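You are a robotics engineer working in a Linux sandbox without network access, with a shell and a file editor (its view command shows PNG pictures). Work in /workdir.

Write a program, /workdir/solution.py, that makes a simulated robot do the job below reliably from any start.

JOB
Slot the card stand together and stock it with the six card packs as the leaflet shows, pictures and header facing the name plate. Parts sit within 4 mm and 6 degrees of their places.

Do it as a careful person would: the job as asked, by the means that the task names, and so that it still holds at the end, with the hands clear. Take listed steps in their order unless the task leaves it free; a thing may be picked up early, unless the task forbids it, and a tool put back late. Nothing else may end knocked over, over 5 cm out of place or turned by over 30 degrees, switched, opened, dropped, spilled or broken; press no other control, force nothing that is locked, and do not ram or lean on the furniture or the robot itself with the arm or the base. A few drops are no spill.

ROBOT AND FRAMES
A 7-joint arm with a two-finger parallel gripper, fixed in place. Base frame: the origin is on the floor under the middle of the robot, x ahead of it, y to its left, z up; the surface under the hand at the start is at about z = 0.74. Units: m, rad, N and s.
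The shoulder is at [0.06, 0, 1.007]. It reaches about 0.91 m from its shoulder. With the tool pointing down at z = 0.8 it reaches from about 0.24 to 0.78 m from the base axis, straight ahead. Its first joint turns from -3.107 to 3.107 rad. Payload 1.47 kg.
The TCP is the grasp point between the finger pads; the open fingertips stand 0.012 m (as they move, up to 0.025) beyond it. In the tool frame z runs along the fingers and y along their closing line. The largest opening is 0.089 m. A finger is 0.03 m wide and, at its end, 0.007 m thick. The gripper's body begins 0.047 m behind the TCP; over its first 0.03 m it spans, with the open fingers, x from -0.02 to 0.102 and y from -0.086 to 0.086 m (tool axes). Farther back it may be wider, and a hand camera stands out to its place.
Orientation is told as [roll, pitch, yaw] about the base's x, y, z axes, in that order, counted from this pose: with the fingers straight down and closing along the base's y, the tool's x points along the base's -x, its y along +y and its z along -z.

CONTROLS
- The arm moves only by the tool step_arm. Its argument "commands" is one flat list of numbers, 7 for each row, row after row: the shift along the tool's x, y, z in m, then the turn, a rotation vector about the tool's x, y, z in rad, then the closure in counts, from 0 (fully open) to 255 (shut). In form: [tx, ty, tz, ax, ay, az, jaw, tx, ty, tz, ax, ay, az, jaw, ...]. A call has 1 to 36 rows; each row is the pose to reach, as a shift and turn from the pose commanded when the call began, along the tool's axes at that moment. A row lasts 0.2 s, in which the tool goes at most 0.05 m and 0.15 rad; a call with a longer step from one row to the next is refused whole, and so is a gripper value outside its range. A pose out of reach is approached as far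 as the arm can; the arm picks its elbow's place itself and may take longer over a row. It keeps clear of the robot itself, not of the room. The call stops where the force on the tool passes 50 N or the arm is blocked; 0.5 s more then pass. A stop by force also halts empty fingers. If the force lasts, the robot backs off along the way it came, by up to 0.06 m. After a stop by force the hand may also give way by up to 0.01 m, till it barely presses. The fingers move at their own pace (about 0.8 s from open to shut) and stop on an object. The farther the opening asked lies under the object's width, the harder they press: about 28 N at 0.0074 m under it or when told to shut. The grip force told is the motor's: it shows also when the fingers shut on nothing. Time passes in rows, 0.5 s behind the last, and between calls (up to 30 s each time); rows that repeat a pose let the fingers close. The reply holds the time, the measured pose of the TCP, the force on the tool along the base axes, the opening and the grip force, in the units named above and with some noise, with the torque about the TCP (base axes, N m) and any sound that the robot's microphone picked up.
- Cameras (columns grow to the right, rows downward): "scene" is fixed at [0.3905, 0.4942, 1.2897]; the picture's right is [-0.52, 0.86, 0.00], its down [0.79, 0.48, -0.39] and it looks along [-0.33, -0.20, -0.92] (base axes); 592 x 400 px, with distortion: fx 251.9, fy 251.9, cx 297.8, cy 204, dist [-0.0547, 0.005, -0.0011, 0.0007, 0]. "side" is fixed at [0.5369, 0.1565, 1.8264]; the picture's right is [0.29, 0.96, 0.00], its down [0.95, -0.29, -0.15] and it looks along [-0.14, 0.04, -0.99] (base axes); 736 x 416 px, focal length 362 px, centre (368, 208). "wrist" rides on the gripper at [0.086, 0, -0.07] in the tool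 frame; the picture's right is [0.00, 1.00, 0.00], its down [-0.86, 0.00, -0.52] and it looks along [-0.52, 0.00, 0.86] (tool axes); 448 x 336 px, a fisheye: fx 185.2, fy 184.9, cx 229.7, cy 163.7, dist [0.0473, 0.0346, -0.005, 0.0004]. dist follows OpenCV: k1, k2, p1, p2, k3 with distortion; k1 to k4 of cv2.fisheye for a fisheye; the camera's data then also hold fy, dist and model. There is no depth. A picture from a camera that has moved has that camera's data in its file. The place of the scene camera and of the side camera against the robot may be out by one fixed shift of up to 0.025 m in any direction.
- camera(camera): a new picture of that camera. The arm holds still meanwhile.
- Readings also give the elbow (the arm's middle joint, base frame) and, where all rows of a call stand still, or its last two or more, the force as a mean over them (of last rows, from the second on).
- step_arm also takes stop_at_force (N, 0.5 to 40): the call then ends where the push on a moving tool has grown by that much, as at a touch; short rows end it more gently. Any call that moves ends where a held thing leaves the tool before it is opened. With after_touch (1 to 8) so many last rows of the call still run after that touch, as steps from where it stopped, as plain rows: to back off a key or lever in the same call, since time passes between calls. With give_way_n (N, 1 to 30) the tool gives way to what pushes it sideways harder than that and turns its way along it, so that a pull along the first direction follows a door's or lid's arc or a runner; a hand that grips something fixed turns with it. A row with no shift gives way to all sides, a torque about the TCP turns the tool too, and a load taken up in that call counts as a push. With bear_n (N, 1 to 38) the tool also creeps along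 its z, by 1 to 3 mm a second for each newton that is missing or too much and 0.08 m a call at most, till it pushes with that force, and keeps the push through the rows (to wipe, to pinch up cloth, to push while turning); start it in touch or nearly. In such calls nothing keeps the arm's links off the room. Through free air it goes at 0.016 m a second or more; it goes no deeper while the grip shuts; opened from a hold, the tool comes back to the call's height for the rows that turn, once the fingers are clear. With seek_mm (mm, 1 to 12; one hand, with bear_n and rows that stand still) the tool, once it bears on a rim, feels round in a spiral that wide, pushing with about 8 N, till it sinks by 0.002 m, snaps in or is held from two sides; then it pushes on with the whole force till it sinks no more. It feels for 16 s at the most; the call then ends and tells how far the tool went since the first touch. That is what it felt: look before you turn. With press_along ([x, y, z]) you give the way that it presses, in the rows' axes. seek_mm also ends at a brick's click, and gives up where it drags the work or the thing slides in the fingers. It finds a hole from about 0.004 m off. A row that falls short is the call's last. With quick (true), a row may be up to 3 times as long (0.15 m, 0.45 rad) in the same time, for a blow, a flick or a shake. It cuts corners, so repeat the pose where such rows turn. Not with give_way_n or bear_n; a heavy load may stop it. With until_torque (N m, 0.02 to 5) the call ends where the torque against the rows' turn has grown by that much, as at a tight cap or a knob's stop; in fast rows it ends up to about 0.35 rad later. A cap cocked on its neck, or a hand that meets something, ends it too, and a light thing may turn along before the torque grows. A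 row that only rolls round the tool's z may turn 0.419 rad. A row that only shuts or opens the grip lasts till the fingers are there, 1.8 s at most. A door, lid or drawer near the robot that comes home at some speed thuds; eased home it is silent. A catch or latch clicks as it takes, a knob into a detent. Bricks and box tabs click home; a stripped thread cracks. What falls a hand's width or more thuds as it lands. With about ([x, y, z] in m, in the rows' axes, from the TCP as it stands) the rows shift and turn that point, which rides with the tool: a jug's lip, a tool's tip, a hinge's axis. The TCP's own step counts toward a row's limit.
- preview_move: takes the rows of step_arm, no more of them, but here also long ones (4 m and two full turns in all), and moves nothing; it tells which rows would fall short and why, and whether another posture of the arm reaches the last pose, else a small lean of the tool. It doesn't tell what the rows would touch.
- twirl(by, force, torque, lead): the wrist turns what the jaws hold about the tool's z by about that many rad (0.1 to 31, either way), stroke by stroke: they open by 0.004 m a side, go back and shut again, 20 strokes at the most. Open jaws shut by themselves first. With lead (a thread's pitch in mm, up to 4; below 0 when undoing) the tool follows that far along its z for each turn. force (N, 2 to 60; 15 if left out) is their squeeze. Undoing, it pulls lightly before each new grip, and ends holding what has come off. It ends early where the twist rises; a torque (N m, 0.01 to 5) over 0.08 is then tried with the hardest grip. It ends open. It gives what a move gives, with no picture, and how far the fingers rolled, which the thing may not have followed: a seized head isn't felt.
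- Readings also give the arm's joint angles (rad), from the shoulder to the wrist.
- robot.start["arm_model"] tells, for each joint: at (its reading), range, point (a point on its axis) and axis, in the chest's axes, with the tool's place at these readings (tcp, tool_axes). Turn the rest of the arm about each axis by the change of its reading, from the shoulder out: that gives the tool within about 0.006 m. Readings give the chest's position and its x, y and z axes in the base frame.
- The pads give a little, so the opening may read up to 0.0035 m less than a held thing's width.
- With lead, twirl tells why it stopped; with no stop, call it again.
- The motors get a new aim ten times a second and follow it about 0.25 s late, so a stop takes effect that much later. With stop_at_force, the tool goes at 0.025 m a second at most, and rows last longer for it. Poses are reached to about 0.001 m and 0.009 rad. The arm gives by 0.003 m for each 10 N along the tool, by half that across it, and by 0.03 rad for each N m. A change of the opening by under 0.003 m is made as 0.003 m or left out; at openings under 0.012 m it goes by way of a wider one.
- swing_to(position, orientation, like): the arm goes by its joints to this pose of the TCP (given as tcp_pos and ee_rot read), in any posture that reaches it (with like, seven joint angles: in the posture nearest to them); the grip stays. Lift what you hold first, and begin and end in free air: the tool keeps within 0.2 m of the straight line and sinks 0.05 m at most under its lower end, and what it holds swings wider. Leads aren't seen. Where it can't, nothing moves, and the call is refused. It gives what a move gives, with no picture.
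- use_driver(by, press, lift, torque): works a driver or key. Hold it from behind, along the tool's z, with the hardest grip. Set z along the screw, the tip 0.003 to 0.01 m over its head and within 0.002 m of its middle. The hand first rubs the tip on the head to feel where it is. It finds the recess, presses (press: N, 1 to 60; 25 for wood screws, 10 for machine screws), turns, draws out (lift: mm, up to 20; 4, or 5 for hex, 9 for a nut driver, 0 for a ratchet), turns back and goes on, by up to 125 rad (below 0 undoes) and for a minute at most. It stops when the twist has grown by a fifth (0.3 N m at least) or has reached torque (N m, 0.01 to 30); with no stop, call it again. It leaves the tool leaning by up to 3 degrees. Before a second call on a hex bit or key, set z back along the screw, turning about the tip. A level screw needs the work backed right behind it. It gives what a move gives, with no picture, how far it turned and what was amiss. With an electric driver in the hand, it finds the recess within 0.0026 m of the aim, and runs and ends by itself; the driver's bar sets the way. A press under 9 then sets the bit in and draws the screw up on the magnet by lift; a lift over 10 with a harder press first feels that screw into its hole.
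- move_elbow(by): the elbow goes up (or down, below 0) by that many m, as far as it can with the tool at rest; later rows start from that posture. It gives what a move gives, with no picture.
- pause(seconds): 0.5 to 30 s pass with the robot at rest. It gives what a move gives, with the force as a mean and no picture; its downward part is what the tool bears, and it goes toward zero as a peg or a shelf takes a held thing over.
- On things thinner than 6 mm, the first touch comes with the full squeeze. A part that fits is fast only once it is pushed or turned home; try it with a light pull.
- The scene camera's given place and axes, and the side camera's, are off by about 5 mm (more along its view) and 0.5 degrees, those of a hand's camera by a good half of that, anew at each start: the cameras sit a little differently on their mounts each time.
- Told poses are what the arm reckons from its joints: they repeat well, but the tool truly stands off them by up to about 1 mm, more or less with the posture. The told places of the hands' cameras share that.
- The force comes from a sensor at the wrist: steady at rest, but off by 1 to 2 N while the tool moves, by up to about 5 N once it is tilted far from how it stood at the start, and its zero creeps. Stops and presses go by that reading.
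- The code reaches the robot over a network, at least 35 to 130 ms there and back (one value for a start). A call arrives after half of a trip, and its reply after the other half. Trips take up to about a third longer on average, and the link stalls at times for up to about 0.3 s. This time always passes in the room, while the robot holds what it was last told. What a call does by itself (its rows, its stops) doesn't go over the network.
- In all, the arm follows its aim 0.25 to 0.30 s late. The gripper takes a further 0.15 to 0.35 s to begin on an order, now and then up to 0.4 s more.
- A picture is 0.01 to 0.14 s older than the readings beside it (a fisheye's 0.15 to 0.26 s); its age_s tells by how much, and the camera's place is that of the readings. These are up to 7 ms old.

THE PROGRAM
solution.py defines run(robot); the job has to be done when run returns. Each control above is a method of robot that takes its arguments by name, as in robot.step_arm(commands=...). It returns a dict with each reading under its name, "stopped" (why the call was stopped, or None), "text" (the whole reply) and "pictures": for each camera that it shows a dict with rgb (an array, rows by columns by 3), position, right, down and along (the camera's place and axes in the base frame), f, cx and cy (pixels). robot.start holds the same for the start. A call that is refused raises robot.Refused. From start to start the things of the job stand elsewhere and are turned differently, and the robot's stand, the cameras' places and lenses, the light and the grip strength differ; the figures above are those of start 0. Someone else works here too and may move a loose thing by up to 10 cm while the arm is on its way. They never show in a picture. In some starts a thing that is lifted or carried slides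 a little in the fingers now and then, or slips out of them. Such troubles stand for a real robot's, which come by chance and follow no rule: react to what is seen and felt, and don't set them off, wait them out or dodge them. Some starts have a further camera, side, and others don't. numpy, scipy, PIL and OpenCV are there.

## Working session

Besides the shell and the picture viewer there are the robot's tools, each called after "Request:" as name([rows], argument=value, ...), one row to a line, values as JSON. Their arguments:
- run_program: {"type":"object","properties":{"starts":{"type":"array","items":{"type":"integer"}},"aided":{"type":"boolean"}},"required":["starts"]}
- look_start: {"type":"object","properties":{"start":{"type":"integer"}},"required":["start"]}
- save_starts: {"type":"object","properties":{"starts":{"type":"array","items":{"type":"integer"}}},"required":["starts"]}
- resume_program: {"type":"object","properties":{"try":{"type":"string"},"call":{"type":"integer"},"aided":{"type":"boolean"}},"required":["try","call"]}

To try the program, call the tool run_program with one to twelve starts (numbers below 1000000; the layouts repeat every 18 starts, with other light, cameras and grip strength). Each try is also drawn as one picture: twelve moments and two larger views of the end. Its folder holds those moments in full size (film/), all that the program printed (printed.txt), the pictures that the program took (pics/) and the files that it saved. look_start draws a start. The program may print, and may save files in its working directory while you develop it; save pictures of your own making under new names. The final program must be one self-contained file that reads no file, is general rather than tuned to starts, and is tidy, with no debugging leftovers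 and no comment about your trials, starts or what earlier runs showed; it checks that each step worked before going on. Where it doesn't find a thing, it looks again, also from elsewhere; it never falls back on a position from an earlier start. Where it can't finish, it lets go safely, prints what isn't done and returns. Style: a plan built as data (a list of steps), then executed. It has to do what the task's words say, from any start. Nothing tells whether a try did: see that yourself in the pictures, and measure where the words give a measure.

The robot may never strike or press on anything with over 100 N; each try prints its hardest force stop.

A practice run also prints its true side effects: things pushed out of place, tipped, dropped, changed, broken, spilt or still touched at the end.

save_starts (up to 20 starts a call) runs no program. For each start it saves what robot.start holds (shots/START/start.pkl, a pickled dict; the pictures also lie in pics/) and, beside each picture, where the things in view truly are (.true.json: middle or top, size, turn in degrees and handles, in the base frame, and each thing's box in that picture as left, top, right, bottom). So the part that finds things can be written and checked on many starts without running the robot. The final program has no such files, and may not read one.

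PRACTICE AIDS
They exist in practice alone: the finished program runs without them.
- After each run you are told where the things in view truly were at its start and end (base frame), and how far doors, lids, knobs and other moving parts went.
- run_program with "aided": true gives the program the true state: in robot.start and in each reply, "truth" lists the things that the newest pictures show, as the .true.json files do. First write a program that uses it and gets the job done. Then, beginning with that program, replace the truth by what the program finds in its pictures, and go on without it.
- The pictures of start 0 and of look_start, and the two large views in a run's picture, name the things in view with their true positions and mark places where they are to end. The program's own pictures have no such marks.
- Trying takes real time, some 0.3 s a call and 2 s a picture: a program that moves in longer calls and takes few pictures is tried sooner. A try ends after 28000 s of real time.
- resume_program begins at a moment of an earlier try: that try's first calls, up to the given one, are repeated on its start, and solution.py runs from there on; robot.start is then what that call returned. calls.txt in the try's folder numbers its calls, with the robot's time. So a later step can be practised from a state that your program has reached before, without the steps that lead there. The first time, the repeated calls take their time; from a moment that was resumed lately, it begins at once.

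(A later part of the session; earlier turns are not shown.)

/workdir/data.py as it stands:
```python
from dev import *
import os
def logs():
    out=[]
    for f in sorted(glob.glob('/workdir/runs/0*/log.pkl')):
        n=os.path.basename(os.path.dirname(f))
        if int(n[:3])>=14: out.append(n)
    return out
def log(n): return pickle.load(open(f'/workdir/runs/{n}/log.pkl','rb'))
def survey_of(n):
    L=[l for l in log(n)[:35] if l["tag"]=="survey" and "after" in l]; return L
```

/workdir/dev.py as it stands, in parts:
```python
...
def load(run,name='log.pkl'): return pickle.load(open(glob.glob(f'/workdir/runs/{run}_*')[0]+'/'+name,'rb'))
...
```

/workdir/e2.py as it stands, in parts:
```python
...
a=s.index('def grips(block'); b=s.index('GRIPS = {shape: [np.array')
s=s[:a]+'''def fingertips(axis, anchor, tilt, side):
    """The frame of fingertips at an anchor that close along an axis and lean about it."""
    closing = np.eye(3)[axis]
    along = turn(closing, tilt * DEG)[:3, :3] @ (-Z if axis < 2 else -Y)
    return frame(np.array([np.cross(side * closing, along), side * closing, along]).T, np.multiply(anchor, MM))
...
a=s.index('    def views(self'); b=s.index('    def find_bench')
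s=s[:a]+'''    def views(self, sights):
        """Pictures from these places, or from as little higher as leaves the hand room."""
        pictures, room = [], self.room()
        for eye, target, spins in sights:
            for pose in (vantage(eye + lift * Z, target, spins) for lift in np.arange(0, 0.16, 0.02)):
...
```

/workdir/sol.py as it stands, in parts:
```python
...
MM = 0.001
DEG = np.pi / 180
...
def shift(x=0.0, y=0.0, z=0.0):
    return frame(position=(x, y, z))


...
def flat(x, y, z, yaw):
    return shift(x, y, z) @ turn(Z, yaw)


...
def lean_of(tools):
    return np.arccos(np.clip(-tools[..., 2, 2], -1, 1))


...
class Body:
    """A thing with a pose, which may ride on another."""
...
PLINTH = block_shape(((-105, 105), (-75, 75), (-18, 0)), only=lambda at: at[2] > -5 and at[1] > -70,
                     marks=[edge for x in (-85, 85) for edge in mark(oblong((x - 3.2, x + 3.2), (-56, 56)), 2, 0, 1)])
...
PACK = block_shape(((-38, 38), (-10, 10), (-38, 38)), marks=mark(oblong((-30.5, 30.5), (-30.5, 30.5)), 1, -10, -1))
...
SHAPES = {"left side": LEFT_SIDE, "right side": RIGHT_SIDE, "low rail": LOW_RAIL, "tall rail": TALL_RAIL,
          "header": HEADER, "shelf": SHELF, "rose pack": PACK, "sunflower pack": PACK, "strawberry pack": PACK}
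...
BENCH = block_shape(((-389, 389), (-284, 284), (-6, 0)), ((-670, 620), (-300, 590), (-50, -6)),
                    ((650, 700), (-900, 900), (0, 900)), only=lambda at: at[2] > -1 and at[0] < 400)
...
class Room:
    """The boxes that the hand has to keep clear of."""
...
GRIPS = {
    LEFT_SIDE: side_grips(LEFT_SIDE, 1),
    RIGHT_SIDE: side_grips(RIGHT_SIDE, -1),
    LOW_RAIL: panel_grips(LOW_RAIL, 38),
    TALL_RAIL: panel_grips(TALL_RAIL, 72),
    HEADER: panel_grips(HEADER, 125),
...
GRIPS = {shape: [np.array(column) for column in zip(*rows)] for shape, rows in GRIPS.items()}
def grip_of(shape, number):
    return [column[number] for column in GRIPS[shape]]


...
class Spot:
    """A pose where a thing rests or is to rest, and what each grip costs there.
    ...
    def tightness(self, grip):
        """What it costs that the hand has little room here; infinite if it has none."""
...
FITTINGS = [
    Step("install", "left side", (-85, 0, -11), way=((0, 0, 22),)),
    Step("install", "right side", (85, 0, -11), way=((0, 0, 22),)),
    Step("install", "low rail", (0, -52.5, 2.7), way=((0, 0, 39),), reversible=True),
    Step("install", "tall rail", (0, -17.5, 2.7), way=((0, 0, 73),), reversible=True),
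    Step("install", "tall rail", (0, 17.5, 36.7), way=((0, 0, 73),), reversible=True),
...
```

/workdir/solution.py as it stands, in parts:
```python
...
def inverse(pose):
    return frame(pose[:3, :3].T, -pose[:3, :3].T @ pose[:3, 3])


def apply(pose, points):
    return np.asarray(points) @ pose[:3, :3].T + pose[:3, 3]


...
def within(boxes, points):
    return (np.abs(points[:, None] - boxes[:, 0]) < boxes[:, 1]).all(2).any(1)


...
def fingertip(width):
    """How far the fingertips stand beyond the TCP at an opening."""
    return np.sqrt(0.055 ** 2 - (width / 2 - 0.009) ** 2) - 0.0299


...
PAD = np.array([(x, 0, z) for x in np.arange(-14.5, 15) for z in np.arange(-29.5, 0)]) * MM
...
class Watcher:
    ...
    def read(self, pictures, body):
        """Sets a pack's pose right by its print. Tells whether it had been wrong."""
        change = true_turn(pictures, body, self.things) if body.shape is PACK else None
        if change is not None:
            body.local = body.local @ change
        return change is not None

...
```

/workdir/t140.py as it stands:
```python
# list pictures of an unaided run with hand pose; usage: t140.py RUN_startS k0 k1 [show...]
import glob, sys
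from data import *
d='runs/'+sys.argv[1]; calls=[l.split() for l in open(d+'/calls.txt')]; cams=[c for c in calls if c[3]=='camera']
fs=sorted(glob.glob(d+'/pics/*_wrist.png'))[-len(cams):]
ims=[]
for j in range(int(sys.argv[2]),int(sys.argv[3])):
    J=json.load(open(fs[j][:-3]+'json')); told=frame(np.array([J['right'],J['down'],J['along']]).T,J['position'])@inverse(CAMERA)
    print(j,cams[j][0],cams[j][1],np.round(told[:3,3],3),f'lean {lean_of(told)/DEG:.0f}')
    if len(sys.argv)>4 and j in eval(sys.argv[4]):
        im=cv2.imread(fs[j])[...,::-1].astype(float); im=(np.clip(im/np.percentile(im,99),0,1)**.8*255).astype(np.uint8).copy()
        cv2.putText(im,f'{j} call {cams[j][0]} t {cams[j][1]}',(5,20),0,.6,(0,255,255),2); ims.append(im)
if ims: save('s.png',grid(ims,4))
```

View /workdir/v/s.png

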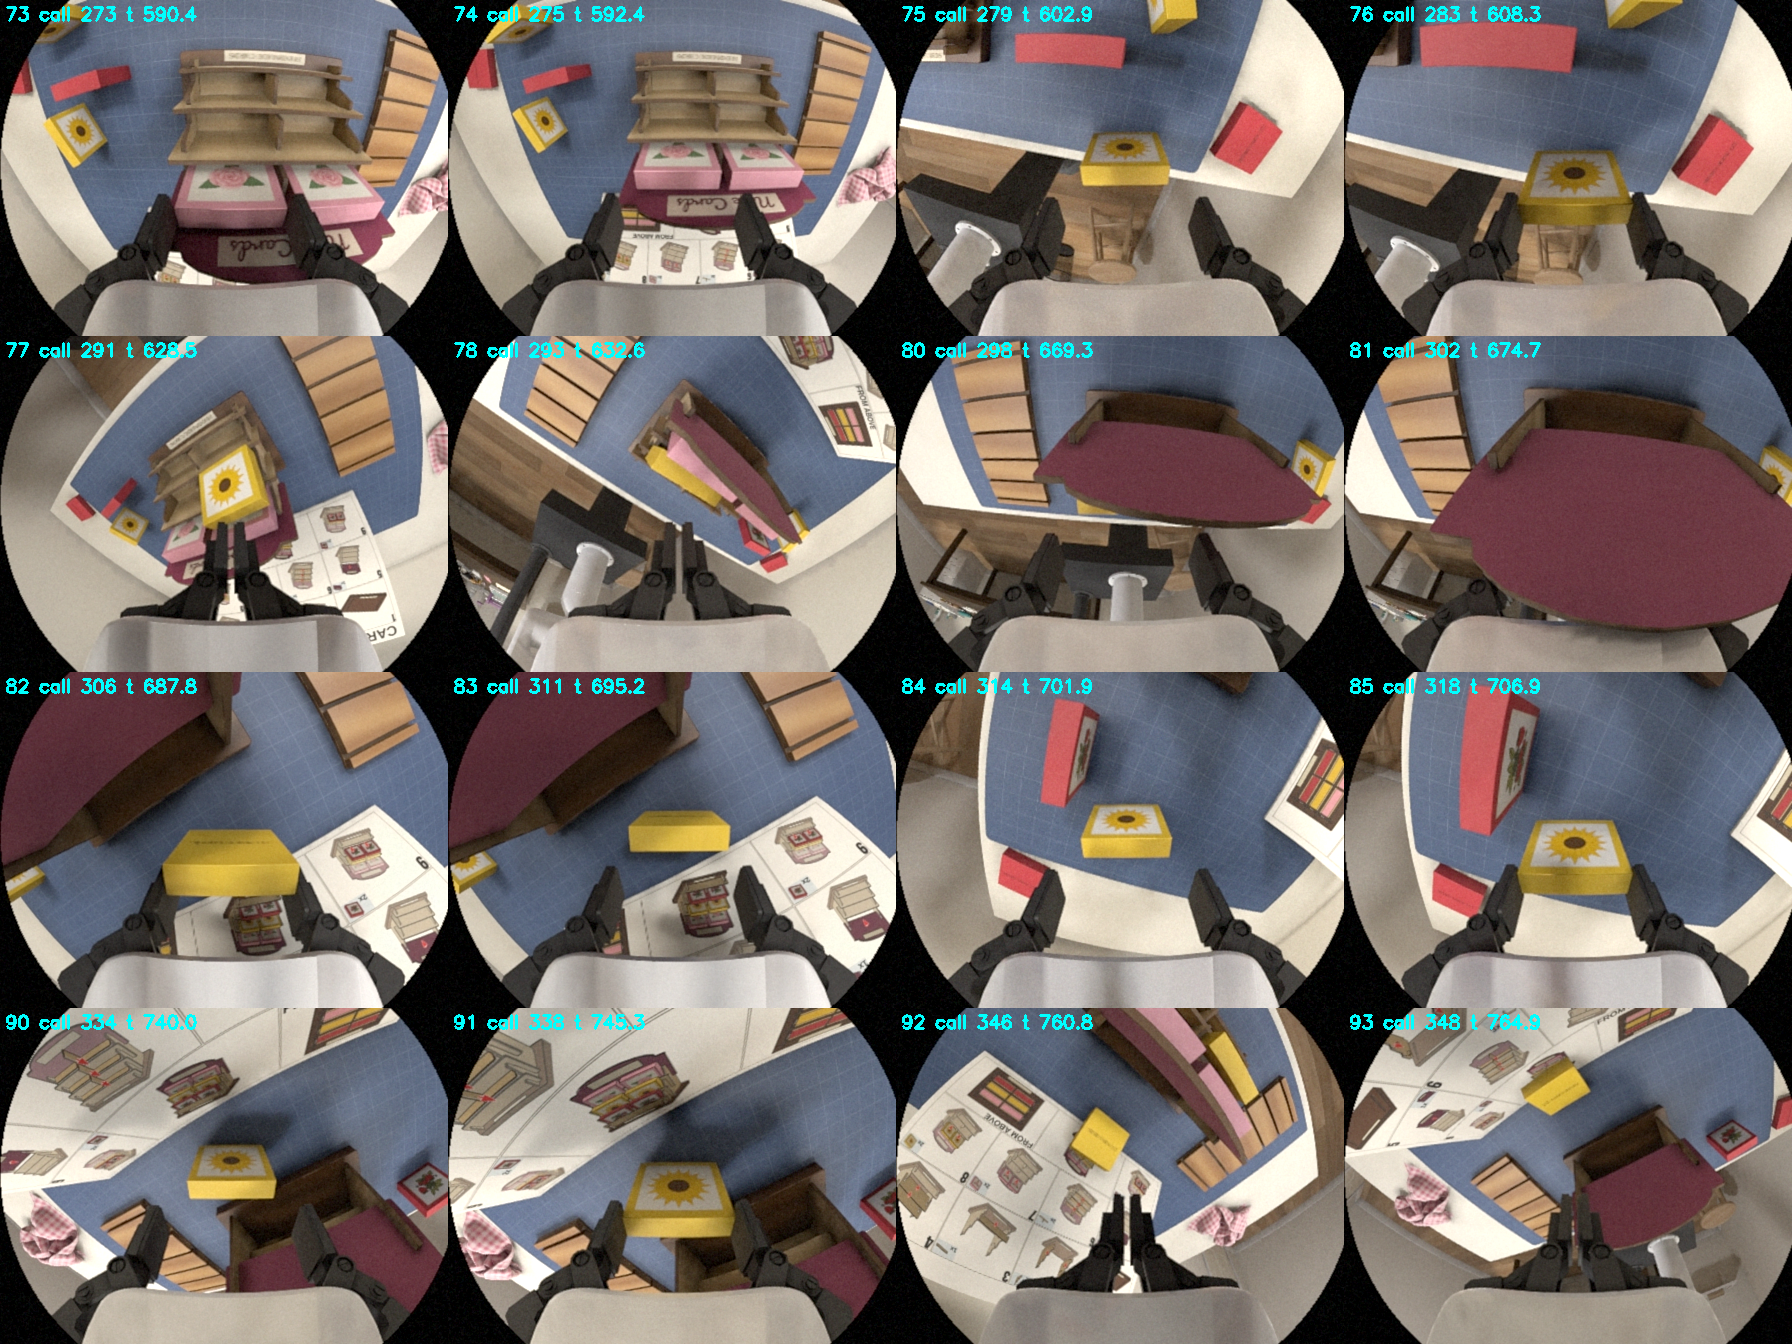

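```bash
cd /workdir; grep -n "take\|move\|TROUBLE\|measure_load" runs/081_start324/detail.txt | sed -n '60,90p' | cut -c1-170; python3 t140.py 082_start163 80 92
```

```text
146:76 t573 take rose pack 0.99/201 d[-0.2 0.8 -0.9 0.1 -0.2 -0.0] hand[-0.7 -0.9 1.8] 
149:** t577 #77 TROUBLE the part slipped out of the fingers rose pack z0.996
156:move rose pack final w76 lean 0>0
157:80 t603 take rose pack 0.99/188 d[0.0 0.2 -0.0 -0.1 -0.0 -0.0] hand[-0.5 -0.7 1.6] 
159:81 t608 take rose pack 0.99/200 d[-0.2 0.1 -0.5 -0.1 -0.1 -0.1] hand[-1.0 -0.5 1.9] 
161:82 t619 measure_load rose pack 0.95/202 d[-0.0 -0.0 -0.1 -0.2 -0.1 0.0] hand[-0.9 -0.1 1.1] 
163:83 t622 measure_load rose pack 0.97/203 d[0.0 0.0 0.0 -0.1 -0.1 -0.0] hand[-0.7 0.1 1.0] 
167:move sunflower pack final w76 lean 15>15
168:86 t640 take sunflower pack 0.99/164 d[0.4 -0.2 -0.1 0.1 0.0 -0.1] hand[-1.1 -0.8 1.8] tall rail:0.41
170:87 t645 take sunflower pack 0.95/143 d[-0.0 -0.1 -0.3 0.0 0.0 0.0] hand[-1.0 -0.9 1.6] tall rail:0.36
172:88 t658 measure_load sunflower pack 0.99/212 d[-0.3 0.7 -0.5 -0.4 -0.0 -0.0] hand[-0.9 0.1 1.1] 
174:89 t660 measure_load sunflower pack 0.99/214 d[-0.0 0.1 -0.1 -0.2 -0.1 -0.1] hand[-0.5 -0.4 1.3] 
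178:move sunflower pack final w76 lean 0>0
179:92 t679 take sunflower pack 0.99/188 d[0.2 0.1 -0.2 0.2 0.0 -0.1] hand[-0.5 -1.1 1.6] 
181:93 t684 take sunflower pack 0.98/198 d[-0.4 1.1 -1.3 0.2 -0.0 0.1] hand[-0.9 -1.0 1.2] 
183:94 t697 measure_load sunflower pack 0.98/200 d[-0.0 0.1 0.0 -0.1 -0.1 0.1] hand[-0.7 0.2 1.6] 
185:95 t700 measure_load sunflower pack 0.99/200 d[0.0 -0.0 0.0 -0.0 -0.0 0.1] hand[-0.7 0.2 1.1] tall rail:0.49
189:move strawberry pack final w76 lean 15>15
190:98 t719 take strawberry pack 0.97/216 d[0.5 -0.1 -0.2 0.0 -0.1 -0.0] hand[-0.9 -0.7 2.0] plinth:0.59
192:99 t724 take strawberry pack 0.84/212 d[0.4 0.4 -0.6 -0.2 -0.0 -0.1] hand[-0.9 -0.6 2.4] 
194:100 t737 measure_load strawberry pack 0.83/213 d[-0.1 0.2 -0.1 -0.2 0.0 -0.1] hand[-1.2 0.7 1.3] 
196:101 t739 measure_load strawberry pack 0.85/213 d[-0.1 0.2 -0.2 -0.1 -0.1 -0.0] hand[-1.6 0.0 0.7] 
200:move strawberry pack final w76 lean 0>0
201:104 t757 take strawberry pack 0.99/187 d[0.9 -0.4 -0.1 -0.1 -0.0 0.3] hand[-0.0 -1.6 1.8] 
203:105 t762 take strawberry pack 0.91/200 d[0.4 -0.0 -0.7 -0.4 -0.1 0.0] hand[0.2 -1.8 2.1] 
206:** t775 #106 TROUBLE the part slipped out of the fingers strawberry pack z0.939
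213:move strawberry pack final w76 lean 3>25
214:109 t825 take strawberry pack 0.99/223 d[0.1 0.2 0.1 0.2 -0.0 -0.1] hand[-0.4 -0.5 1.3] tall rail:0.47
216:110 t830 take strawberry pack 0.92/220 d[-0.1 0.7 -0.5 -0.2 0.1 -0.0] hand[-0.3 -0.6 1.5] 
218:111 t835 measure_load strawberry pack 0.86/219 d[0.5 -0.6 0.2 -0.3 -0.2 0.1] hand[-0.8 -0.7 0.2] 
220:112 t837 measure_load strawberry pack 0.86/219 d[-0.2 0.8 -0.2 -0.1 -0.0 -0.0] hand[0.2 -0.9 0.6] 
80 260 580.9 [0.224 0.371 0.889] lean 0
81 263 589.4 [0.539 0.173 0.864] lean 0
82 267 594.3 [0.54  0.173 0.821] lean 0
83 271 605.5 [0.293 0.354 0.98 ] lean 0
84 274 607.9 [0.301 0.345 0.982] lean 0
85 278 615.0 [0.302 0.346 0.918] lean 1
86 280 617.0 [0.301 0.346 0.963] lean 1
87 283 623.6 [0.614 0.395 0.877] lean 0
88 287 628.4 [0.614 0.396 0.833] lean 1
89 294 647.5 [0.223 0.334 0.989] lean 9
90 296 651.8 [0.253 0.335 1.007] lean 7
91 299 657.1 [0.267 0.331 1.024] lean 7
```

```bash
cd /workdir && cat > t141.py <<'E'
# carries in aided logs: part, grip depth, slipped?, slide seen
from data import *
import re, collections
rows=[]
for n in logs():
    if int(n[:3])<36 or not os.path.exists(f'runs/{n}/detail.txt'): continue
    src=open(f'runs/{n}/solution.py').read()
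    if 'STATE = ' in src or 'DROP' in src.upper().split('IMPORT PICKLE')[-1] : continue
    try: L=log(n)
    except Exception: continue
    D=open(f'runs/{n}/detail.txt').read()
    slips={int(m[1]):(m[2],float(m[3])) for m in re.finditer(r'#(\d+) TROUBLE the part slipped out of the fingers (.*) z([\d.]+)',D)}
    for i,l in enumerate(L):
        if l['tag']=='take' and 'after' in l and l['after'][l['index']]['held']:
            s=l['after'][l['index']]; loc=inverse(l['hand'])@s['pose']; shape=globals()[s['shape']]
            w=l['width']; tip=fingertip(w)
            pad=apply(inverse(loc),PAD+[0,0,tip]); axis=np.abs(inverse(loc)[:3,1]).argmax(); 
            bx=shape.boxes.copy(); bx[:,1,axis]+=0.002 if s['shape']!='PACK' else 0
            t=PAD[within(bx,pad)]
            depth=(-t[:,2].min()*1000) if len(t) else 0
            j=i+1; slide=0
            while j<len(L) and L[j]['tag']=='measure_load': j+=1
            sl=next((slips[k] for k in range(i+1,j+1) if k in slips),None)
            if j>i+1 and 'after' in L[j-1]:
                m=L[j-1]; loc2=inverse(m['hand'])@m['after'][m['index']]['pose']; slide=np.linalg.norm(loc2[:3,3]-loc[:3,3])*1000
            rows.append((n,i,s['shape'],round(w*1000),depth,len(t),sl,slide,(L[i+1]['t']-l['t']) if i+1<len(L) else 0))
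pickle.dump(rows,open('carries.pkl','wb')); print(len(rows))
E
time python3 t141.py; cat > t142.py <<'E'
import pickle, numpy as np, collections
R=pickle.load(open('carries.pkl','rb'))
G=collections.defaultdict(list)
for r in R: G[(r[2], r[3]>50, int(np.digitize(r[4],[9,14,18])))].append(r)
for k in sorted(G):
    g=G[k]; sl=[r[7] for r in g if r[7]>2.5]
    print(k,len(g),'slips',sum(r[6] is not None for r in g),f'{np.mean([r[6] is not None for r in g]):.3f}','slides>2.5:',len(sl),np.sort(np.round(sl,1))[-25:])
E
python3 t142.py
```

```text
769
('HEADER', False, 2) 32 slips 0 0.000 slides>2.5: 7 [3.2 3.2 3.3 3.6 3.6 3.6 4.6]
('HEADER', False, 3) 13 slips 0 0.000 slides>2.5: 4 [ 2.5  3.4  4.7 13.9]
('LEFT_SIDE', False, 2) 36 slips 1 0.028 slides>2.5: 6 [ 2.9  3.2  4.1  7.6  9.4 11.9]
('LEFT_SIDE', False, 3) 13 slips 0 0.000 slides>2.5: 1 [4.6]
('LOW_RAIL', False, 0) 5 slips 0 0.000 slides>2.5: 4 [3.1 3.6 3.6 4.1]
('LOW_RAIL', False, 1) 42 slips 1 0.024 slides>2.5: 19 [2.5 2.6 2.7 2.8 2.8 3.1 3.4 3.4 3.5 3.5 3.6 3.7 3.8 3.8 3.9 4.  4.3 4.6
 5.6]
('PACK', False, 3) 22 slips 3 0.136 slides>2.5: 2 [ 3.9 13.5]
('PACK', True, 0) 158 slips 12 0.076 slides>2.5: 10 [2.6 2.9 2.9 3.  3.1 3.1 3.1 3.6 3.6 3.6]
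('PACK', True, 1) 68 slips 4 0.059 slides>2.5: 5 [ 4.3  4.9  5.4  9.7 11.5]
('PACK', True, 2) 29 slips 1 0.034 slides>2.5: 1 [2.7]
('PACK', True, 3) 40 slips 0 0.000 slides>2.5: 7 [2.6 3.6 5.1 6.4 6.6 6.9 7.2]
('RIGHT_SIDE', False, 2) 39 slips 0 0.000 slides>2.5: 2 [6.1 8.5]
('RIGHT_SIDE', False, 3) 7 slips 0 0.000 slides>2.5: 0 []
('SHELF', False, 0) 56 slips 1 0.018 slides>2.5: 2 [ 4.5 11. ]
('SHELF', False, 1) 73 slips 4 0.055 slides>2.5: 1 [10.8]
('SHELF', False, 2) 22 slips 0 0.000 slides>2.5: 2 [4.1 5. ]
('SHELF', False, 3) 21 slips 0 0.000 slides>2.5: 1 [4.6]
('TALL_RAIL', False, 2) 16 slips 0 0.000 slides>2.5: 8 [2.9 3.1 3.5 3.5 3.6 3.8 3.9 4.2]
('TALL_RAIL', False, 3) 77 slips 2 0.026 slides>2.5: 31 [3.1 3.1 3.2 3.3 3.4 3.4 3.5 3.5 3.6 3.6 3.9 3.9 4.  4.1 4.2 4.2 4.3 4.4
 4.5 4.7 4.8 4.9 5.6 5.7 7.6]
real	0m4.030s
user	0m2.591s
sys	0m1.464s
```

```bash
cd /workdir && ls runs/*/log.pkl | cut -c6-8 | uniq -c | tr '\n' ' '; echo; ls runs/*/detail.txt | cut -c6-8 | uniq -c | tr '\n' ' '; df -h . | tail -1; python3 - <<'E'
import pickle,collections
R=pickle.load(open('/workdir/carries.pkl','rb')); print(collections.Counter(r[0][:3] for r in R))
E
grep -c -i "drop" runs/081_start324/solution.py; grep -n "STATE = " runs/081_start324/solution.py runs/073*/solution.py | head -3 | cut -c1-100; sed -n 1,12p runs/081_start324/detail.txt | cut -c1-200
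```

```text
      1 004       1 006       1 008       1 009       1 010       1 011       1 014       4 015       6 017       2 018       1 019       1 020       8 021       6 022       6 023       5 024       1 025       1 026       1 027       4 029       2 031       2 032       1 033       1 034       3 041       1 048       1 050       4 052       1 053       3 054       7 057       1 059       1 064       1 065       1 066       1 067       1 068       1 069       1 071       1 074       1 075       1 076       1 077       1 078      12 079      12 080      12 081 
      6 017       2 018       4 019       6 020      10 021       6 022       6 023      10 024       8 025       1 026       1 027       1 028      10 029       4 030       2 031       2 032       1 033       1 034       1 036       2 040      10 041       2 048       1 049       1 050       1 051       4 052       1 053       8 054       1 056       8 057       1 058       1 059       4 060       1 063      12 064       1 065      12 066       1 067       1 068       1 069      12 070       1 071      12 073      12 074       1 075       1 076       1 077       1 078      12 079      12 080      12 081 /dev/vda        252G  7.6G   74G  10% /
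Counter({'080': 216, '079': 209, '081': 208, '041': 48, '054': 48, '048': 16, '066': 10, '074': 8, '064': 6})
2
  >> 1.8 [] None
  find rack True 7 0.93/1385 2s [177.8 410.9 746.    0.    0.  -44.6] sound 0.93
  find plinth True 7 0.99/639 1s [457.6 324.6 764.   -0.    0.  148.9] sound 0.96
adjust 10 #11 -0.9 -0.2 -0.9 -0.0 -0.1 0.1 rack:0.98 low :0.96 tall:0.93 tall:0.95 left:0.90 righ:0.92 head:0.97 plin:0.99
  find strawberry pack True 10 0.99/404 2s [537.4 148.5 784.4  63.7 168.1  -0.6] sound 0.94
  find strawberry pack True 10 0.97/428 2s [573.8  20.9 783.8   0.4  -0.2 -48.8] sound 0.93
  find sunflower pack True 10 0.95/438 2s [665.2 114.3 784.7  64.  168.1  -0.3] sound 0.91
  find sunflower pack True 10 0.97/330 2s [652.8  47.5 784.9  -0.5  -0.1 -71.1] sound 0.93
  find rose pack True 10 0.98/459 3s [ 583.   195.2  784.6  -63.9 -168.3    0.1] sound 0.94
  find rose pack True 10 0.89/224 2s [ 580.5  -47.7  784.4 -156.9   88.2   -0.3] sound 0.84
  find shelf True 10 0.98/511 4s [538.4 422.1 747.2  -0.3  -0.8 135.5] sound 0.94
  find shelf True 10 0.96/379 4s [675.3 203.2 746.1  -0.    0.  135.4] sound 0.93
```

```bash
cd /workdir && cat t65.py | head -60; cat > t143.py <<'E'
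from data import *
stand=flat(0.52,0,0.764,-90*DEG)
plinth=Body('plinth',PLINTH,stand); bench=Body('bench',BENCH,flat(0.6,0,0.746,-90*DEG))
placed=[]
def place(step): return stand@shift(*np.multiply(step.place,MM))
for step in FITTINGS:
    shape=SHAPES[step.part]
    if shape in (PACK,):
        room=Room([bench,plinth]+placed)
        way=[stand[:3,:3]@o*MM for o in step.way]; aim=place(step)@shift(*np.multiply(step.aim,MM))
        sp=Spot(room,shape,aim,way,back=stand[:3,1]*4)
        print(step.part,step.place)
        out={}
        for g in range(len(GRIPS[shape][0])):
            T,w,c=grip_of(shape,g)
            if not np.isfinite(sp.guess[g]) or (T[:3,0]@Y)>0.1: continue
            t=sp.tightness(g)
            if not np.isfinite(t): continue
            pad=apply(T,PAD+[0,0,fingertip(w)]); bx=shape.boxes.copy(); bx[:,1,np.abs(T[:3,1]).argmax()]=1
            n=[within(bx,pad+[0,0,s*MM]).sum() for s in (0,5,10,15)]
            out[g]=(c+t+sp.guess[g],round(w*1000),round(lean_of(sp.tools[g])/DEG),np.round(apply(T,[0,0,fingertip(w)])*1000),n,round(c,2),round(t,2))
        L=sorted(out.items(),key=lambda x:x[1][0])
        for g,v in L[:3]: print('   ',g,f'{v[0]:.2f}',*v[1:])
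        print('    --')
        for g,v in [x for x in L if x[1][4][3]>=25][:5]: print('   ',g,f'{v[0]:.2f}',*v[1:])
    placed.append(Body(step.part,shape,place(step)))
E
python3 t143.py
```

```text
from t34 import *
for i in eval(sys.argv[1]):
    w=setup(i,0); t=time.time(); g=gathered(w); out=[]
    for st in FITTINGS:
        r=solve(w,st); out+=r[:-1] if 'FAIL' not in r and 'LOOP' not in r else r
    print(i,len(g)+len(out),g,out,f'{time.time()-t:.0f}s',flush=True)
rose pack (-42, 35, 117)
    784 4.07 76 0 [ 0. -5. 18.] [np.int64(400), np.int64(300), np.int64(200), np.int64(100)] 1.5 0.57
    768 4.36 76 0 [  0. -10.  26.] [np.int64(180), np.int64(105), np.int64(30), np.int64(0)] 2.36 0.0
    764 4.44 76 0 [ 0. -5. 26.] [np.int64(240), np.int64(140), np.int64(40), np.int64(0)] 1.86 0.57
    --
    784 4.07 76 0 [ 0. -5. 18.] [np.int64(400), np.int64(300), np.int64(200), np.int64(100)] 1.5 0.57
    788 4.52 76 0 [  0. -10.  18.] [np.int64(300), np.int64(225), np.int64(150), np.int64(75)] 1.94 0.57
    900 4.72 76 15 [ 0. -4. 16.] [np.int64(371), np.int64(292), np.int64(206), np.int64(114)] 1.8 0.57
    1720 8.07 76 0 [  0. -15.  18.] [np.int64(200), np.int64(150), np.int64(100), np.int64(50)] 5.52 0.55
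    1768 8.12 76 15 [ 0. -9. 15.] [np.int64(274), np.int64(221), np.int64(161), np.int64(95)] 5.26 0.43
rose pack (42, 35, 117)
    744 6.05 76 0 [ 0. -5. 31.] [np.int64(140), np.int64(40), np.int64(0), np.int64(0)] 2.36 1.69
    856 6.34 76 15 [ 0. -3. 30.] [np.int64(145), np.int64(45), np.int64(0), np.int64(0)] 2.33 1.69
    748 6.63 76 0 [  0. -10.  31.] [np.int64(105), np.int64(30), np.int64(0), np.int64(0)] 2.94 1.69
    --
sunflower pack (-42, 0, 83)
    784 4.07 76 0 [ 0. -5. 18.] [np.int64(400), np.int64(300), np.int64(200), np.int64(100)] 1.5 0.57
    744 4.36 76 0 [ 0. -5. 31.] [np.int64(140), np.int64(40), np.int64(0), np.int64(0)] 2.36 0.0
    768 4.36 76 0 [  0. -10.  26.] [np.int64(180), np.int64(105), np.int64(30), np.int64(0)] 2.36 0.0
    --
    784 4.07 76 0 [ 0. -5. 18.] [np.int64(400), np.int64(300), np.int64(200), np.int64(100)] 1.5 0.57
    788 4.52 76 0 [  0. -10.  18.] [np.int64(300), np.int64(225), np.int64(150), np.int64(75)] 1.94 0.57
    900 5.30 76 15 [ 0. -4. 16.] [np.int64(371), np.int64(292), np.int64(206), np.int64(114)] 1.8 0.57
    1720 8.06 76 0 [  0. -15.  18.] [np.int64(200), np.int64(150), np.int64(100), np.int64(50)] 5.52 0.54
    1724 8.23 76 0 [  0. -19.  18.] [np.int64(120), np.int64(90), np.int64(60), np.int64(30)] 6.23 0.0
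sunflower pack (42, 0, 83)
    740 5.80 76 0 [ 0.  0. 31.] [np.int64(140), np.int64(40), np.int64(0), np.int64(0)] 2.11 1.69
    744 6.05 76 0 [ 0. -5. 31.] [np.int64(140), np.int64(40), np.int64(0), np.int64(0)] 2.36 1.69
    628 6.19 76 15 [ 0. -7. 33.] [np.int64(136), np.int64(37), np.int64(0), np.int64(0)] 2.39 1.69
    --
strawberry pack (-42, -35, 49)
    784 4.07 76 0 [ 0. -5. 18.] [np.int64(400), np.int64(300), np.int64(200), np.int64(100)] 1.5 0.57
    744 4.36 76 0 [ 0. -5. 31.] [np.int64(140), np.int64(40), np.int64(0), np.int64(0)] 2.36 0.0
    768 4.36 76 0 [  0. -10.  26.] [np.int64(180), np.int64(105), np.int64(30), np.int64(0)] 2.36 0.0
    --
    784 4.07 76 0 [ 0. -5. 18.] [np.int64(400), np.int64(300), np.int64(200), np.int64(100)] 1.5 0.57
    788 4.52 76 0 [  0. -10.  18.] [np.int64(300), np.int64(225), np.int64(150), np.int64(75)] 1.94 0.57
    900 5.89 76 15 [ 0. -4. 16.] [np.int64(371), np.int64(292), np.int64(206), np.int64(114)] 1.8 0.57
    1720 8.06 76 0 [  0. -15.  18.] [np.int64(200), np.int64(150), np.int64(100), np.int64(50)] 5.52 0.54
    1724 8.23 76 0 [  0. -19.  18.] [np.int64(120), np.int64(90), np.int64(60), np.int64(30)] 6.23 0.0
strawberry pack (42, -35, 49)
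    740 5.80 76 0 [ 0.  0. 31.] [np.int64(140), np.int64(40), np.int64(0), np.int64(0)] 2.11 1.69
    744 6.05 76 0 [ 0. -5. 31.] [np.int64(140), np.int64(40), np.int64(0), np.int64(0)] 2.36 1.69
    628 6.19 76 15 [ 0. -7. 33.] [np.int64(136), np.int64(37), np.int64(0), np.int64(0)] 2.39 1.69
    --
```

```bash
cd /workdir && cat > t144.py <<'E'
from data import *
R=pickle.load(open('carries.pkl','rb')); cache={}
for n,i,sh,w,depth,N,sl,slide,dt in R:
    if slide>4.2 and sh in ('PACK','SHELF','LEFT_SIDE','RIGHT_SIDE','HEADER'):
        if n not in cache: cache={n:log(n)}
        L=cache[n]; l=L[i]; j=i+1
        while L[j]['tag']=='measure_load': j+=1
        m=L[j-1]; a=inverse(l['hand'])@l['after'][l['index']]['pose']; b=inverse(m['hand'])@m['after'][m['index']]['pose']
        print(n,i,sh,w,round(depth),'tool',np.round((b-a)[:3,3]*1000,1),'base',np.round(m['hand'][:3,:3]@(b-a)[:3,3]*1000,1),'rot',np.round(Rotation.from_matrix(b[:3,:3]@a[:3,:3].T).as_rotvec()/DEG,1),'lean',round(lean_of(l['hand'])/DEG),round(lean_of(m['hand'])/DEG))
E
python3 t144.py; python3 - <<'E'
import pickle
for r in pickle.load(open('/workdir/carries.pkl','rb')):
    if r[6]: print(r[0],r[1],r[2],r[3],round(r[4]),r[5],r[6][1])
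E
cat t34.py
```

```text
079_start302 20 RIGHT_SIDE 5 18 tool [0.6 0.3 8.5] base [-0.6 -0.4 -8.5] rot [-0.  -0.3  0.3] lean 0 0
079_start302 44 SHELF 4 8 tool [ 1.4 -0.1  4.3] base [-0.1 -0.3 -4.5] rot [ 0.2  0.3 -0.1] lean 15 15
079_start302 59 SHELF 5 14 tool [1.3 0.1 4.9] base [-0.1 -0.  -5. ] rot [0.1 0.  0.3] lean 43 15
079_start306 60 SHELF 28 28 tool [-1.3 -0.1  4.4] base [-0.5  0.4 -4.6] rot [ 0.   0.1 -0.1] lean 26 25
079_start306 71 PACK 75 18 tool [0.4 0.1 6.6] base [ 0.3  0.2 -6.6] rot [-0.2  0.4  0.2] lean 0 0
079_start308 39 HEADER 5 18 tool [ 0.2 -0.1 13.9] base [ -0.3   0.2 -13.9] rot [-0.  -0.1 -0.1] lean 0 0
079_start309 16 RIGHT_SIDE 5 18 tool [0.8 0.2 6.1] base [-0.7 -0.4 -6.1] rot [ 0.1 -0.2  0.3] lean 0 0
079_start309 67 PACK 75 12 tool [-0.2 -0.   5.4] base [ 0.2  0.2 -5.4] rot [ 0.1  0.2 -0.2] lean 0 0
079_start311 67 PACK 75 18 tool [-0.  -0.1  6.9] base [-0.1 -0.1 -6.9] rot [0.1 0.7 0.1] lean 0 1
080_start312 57 PACK 75 18 tool [ 0.1 -0.   7.2] base [-0.   0.  -7.2] rot [-0.   0.7  0.2] lean 0 1
080_start315 16 LEFT_SIDE 5 16 tool [0.3 0.2 7.5] base [ 0.1 -0.4 -7.5] rot [-0.  -0.1  0.1] lean 0 0
080_start316 73 PACK 75 14 tool [ 2.7 -0.1  9.3] base [-0.2 -0.  -9.7] rot [0.  0.8 0. ] lean 15 15
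080_start319 40 HEADER 5 20 tool [ 1.2  0.  -4.6] base [ 0.3 -0.2  4.7] rot [-0.2 -0.1  0.2] lean 10 10
080_start323 25 LEFT_SIDE 5 20 tool [0.9 0.  4.5] base [ 0.1  0.1 -4.6] rot [ 0.2 -0.1 -0. ] lean 10 10
081_start324 72 PACK 20 28 tool [ 0.6 -0.1 13.5] base [  0.5   0.5 -13.4] rot [-0.   0.2 -0. ] lean 0 1
081_start329 12 LEFT_SIDE 5 18 tool [ 0.1 -0.3  9.4] base [-0.4 -0.  -9.4] rot [ 0.2 -0.1 -0.2] lean 0 0
081_start331 56 SHELF 4 12 tool [ 2.4 -0.3 10.5] base [  0.7   0.3 -10.7] rot [ 0.1  1.4 -0.1] lean 15 16
081_start331 93 PACK 74 20 tool [-1.2  0.6  6.2] base [ 0.4  1.4 -6.2] rot [0.1 1.2 0.1] lean 0 1
081_start332 12 LEFT_SIDE 5 18 tool [ 0.7  0.5 11.9] base [  0.5  -0.6 -11.9] rot [-0.1 -0.2  0.1] lean 0 0
081_start332 42 HEADER 5 18 tool [0.2 0.  4.6] base [-0.1 -0.2 -4.6] rot [ 0.1 -0.1  0.2] lean 0 0
081_start332 68 PACK 75 18 tool [ 0.1 -0.1  5.1] base [ 0.   0.1 -5.1] rot [0.1 0.3 0. ] lean 0 1
081_start332 93 PACK 74 12 tool [-1.   0.9  4.1] base [-0.1  3.3 -2.7] rot [-0.1 -0.2  0.1] lean 52 35
081_start333 53 SHELF 4 8 tool [-0.1 -0.1 11. ] base [  2.1   2.4 -10.6] rot [0.4 2.2 0.2] lean 15 16
081_start335 54 PACK 75 14 tool [-1.8  0.1  4.5] base [ 1.9 -2.  -4. ] rot [-0.1 -2.6  0.1] lean 15 13
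081_start335 78 PACK 74 14 tool [-2.7  0.4 11.2] base [  3.7  -3.5 -10.3] rot [ 0.1 -2.5  0.2] lean 15 12
064_start200 32 TALL_RAIL 5 18 570 1.014
066_start219 50 SHELF 4 10 230 1.064
079_start302 54 SHELF 4 10 230 0.943
079_start302 86 PACK 75 7 140 0.903
079_start302 99 PACK 74 8 145 0.868
079_start306 30 TALL_RAIL 5 18 570 0.944
079_start306 81 PACK 75 6 114 0.981
079_start306 114 PACK 74 7 140 1.007
079_start308 57 SHELF 4 10 240 1.064
079_start308 91 PACK 75 14 246 1.015
080_start313 71 PACK 75 7 140 1.082
080_start313 97 PACK 75 8 126 1.015
080_start313 108 PACK 74 12 180 1.033
080_start313 114 PACK 19 30 803 0.901
080_start313 119 PACK 19 20 434 0.917
080_start313 124 PACK 74 12 268 0.935
080_start316 79 PACK 75 7 140 1.079
080_start318 74 PACK 75 7 140 1.083
080_start318 79 PACK 75 10 297 0.934
080_start318 109 PACK 75 10 161 1.006
080_start323 16 LEFT_SIDE 5 18 506 0.894
081_start324 42 SHELF 4 7 91 0.834
081_start324 76 PACK 75 7 133 0.996
081_start324 105 PACK 74 7 140 0.939
081_start325 95 PACK 74 8 149 1.067
081_start329 50 SHELF 4 10 180 0.948
081_start331 99 PACK 19 30 805 0.852
081_start332 86 PACK 75 7 140 0.925
081_start333 24 LOW_RAIL 5 10 300 0.876
# planner dry run for dropped parts
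from t3 import world
from dev import *
import time
print({k:len(v[0]) for k,v in zip('l r low tall head shelf pack'.split(),GRIPS.values())})
def setup(i,upto):
    w=Worker.__new__(Worker); w.things,_=world(i); w.bench,_,w.rack=w.things[:3]; w.plinth=[b for b in w.things if b.name=='plinth'][0]; w.placed={}; w.failed=[]; w.unreached=[]; w.doubted=[]
    for st in FITTINGS[:upto]:
        b=[b for b in w.things if b.name==st.part and b not in w.placed.values()][0]; b.put(w.place(st),w.plinth); w.placed[st]=b
    return w
def enact(w,m,out):
    f,b,*a=m; L=lambda T:int(lean_of(T)/DEG+.5)
    if f.__name__=='push':
        first,last=a; d=(last-first)[:3,3]; pr=False; b.put(shift(*d-.008*unit(d)*(not pr))@b.pose); out.append(f'PUSH {pr} {d.round(2)} lean {L(first)} at {first[:3,3].round(3)}'); return
    g,goal,fin=a
    out.append(f"{b.name[:3]} w{GRIPS[b.shape][1][g]*1000:.0f} {L(b.pose@GRIPS[b.shape][0][g])}>{L(goal.tools[g])}"+('' if fin else f' to {fmt(inverse(w.bench.pose)@goal.pose)[:2].round()}'))
    b.put(goal.pose,w.plinth if fin else None)
    if fin: w.placed[fin]=b
    return fin
def solve(w,st):
    out=[]
    for hop in range(10):
        m=next(filter(None,w.moves(st)),None)
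        if m is None: return out+['FAIL']
        if enact(w,m,out): return out
    return out+['LOOP']
def gathered(w):
    out=[]
    def advance(*moves):
        for m in filter(None,itertools.chain(*moves)): enact(w,m,out); return True
    w.advance=advance; w.gather(); return out
if __name__=='__main__':
  rng=np.random.default_rng(int(sys.argv[1]))
  for j,k in enumerate(eval(sys.argv[2])):
    i=rng.integers(18); w=setup(i,k); st=FITTINGS[k]; b=[b for b in w.things if b.name==st.part and b not in w.placed.values()][0]
    room=w.room(b)
    for _ in range(1000):
        t=rng.random(); c=t*w.plinth.pose[:3,3]+(1-t)*b.pose[:3,3]+rng.normal(size=3)*.06
        lie=LIES[b.shape][rng.integers(1,3)]
        if b.shape is SHELF and rng.random()<.5: lie=turn(Y,147*DEG)
        T=flat(c[0],c[1],0,rng.random()*7)@lie@shift(*-b.shape.boxes[:,0].mean(0)); T=shift(z=MAT-lowest(T,b.shape.boxes))@T
        if room.gap(shift(z=.003)@T,b.shape.boxes)>.002 and np.abs((inverse(w.bench.pose)@T)[:2,3]/(.39,.28)).max()<.9: break
    if len(sys.argv)>3 and j not in eval(sys.argv[3]): continue
    b.put(T); t=time.time(); print(i,st.part,fmt(inverse(w.bench.pose)@T)[:3].round(),(lie[2,:3]).round(1),solve(w,st),f'{time.time()-t:.0f}s',flush=True)
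```

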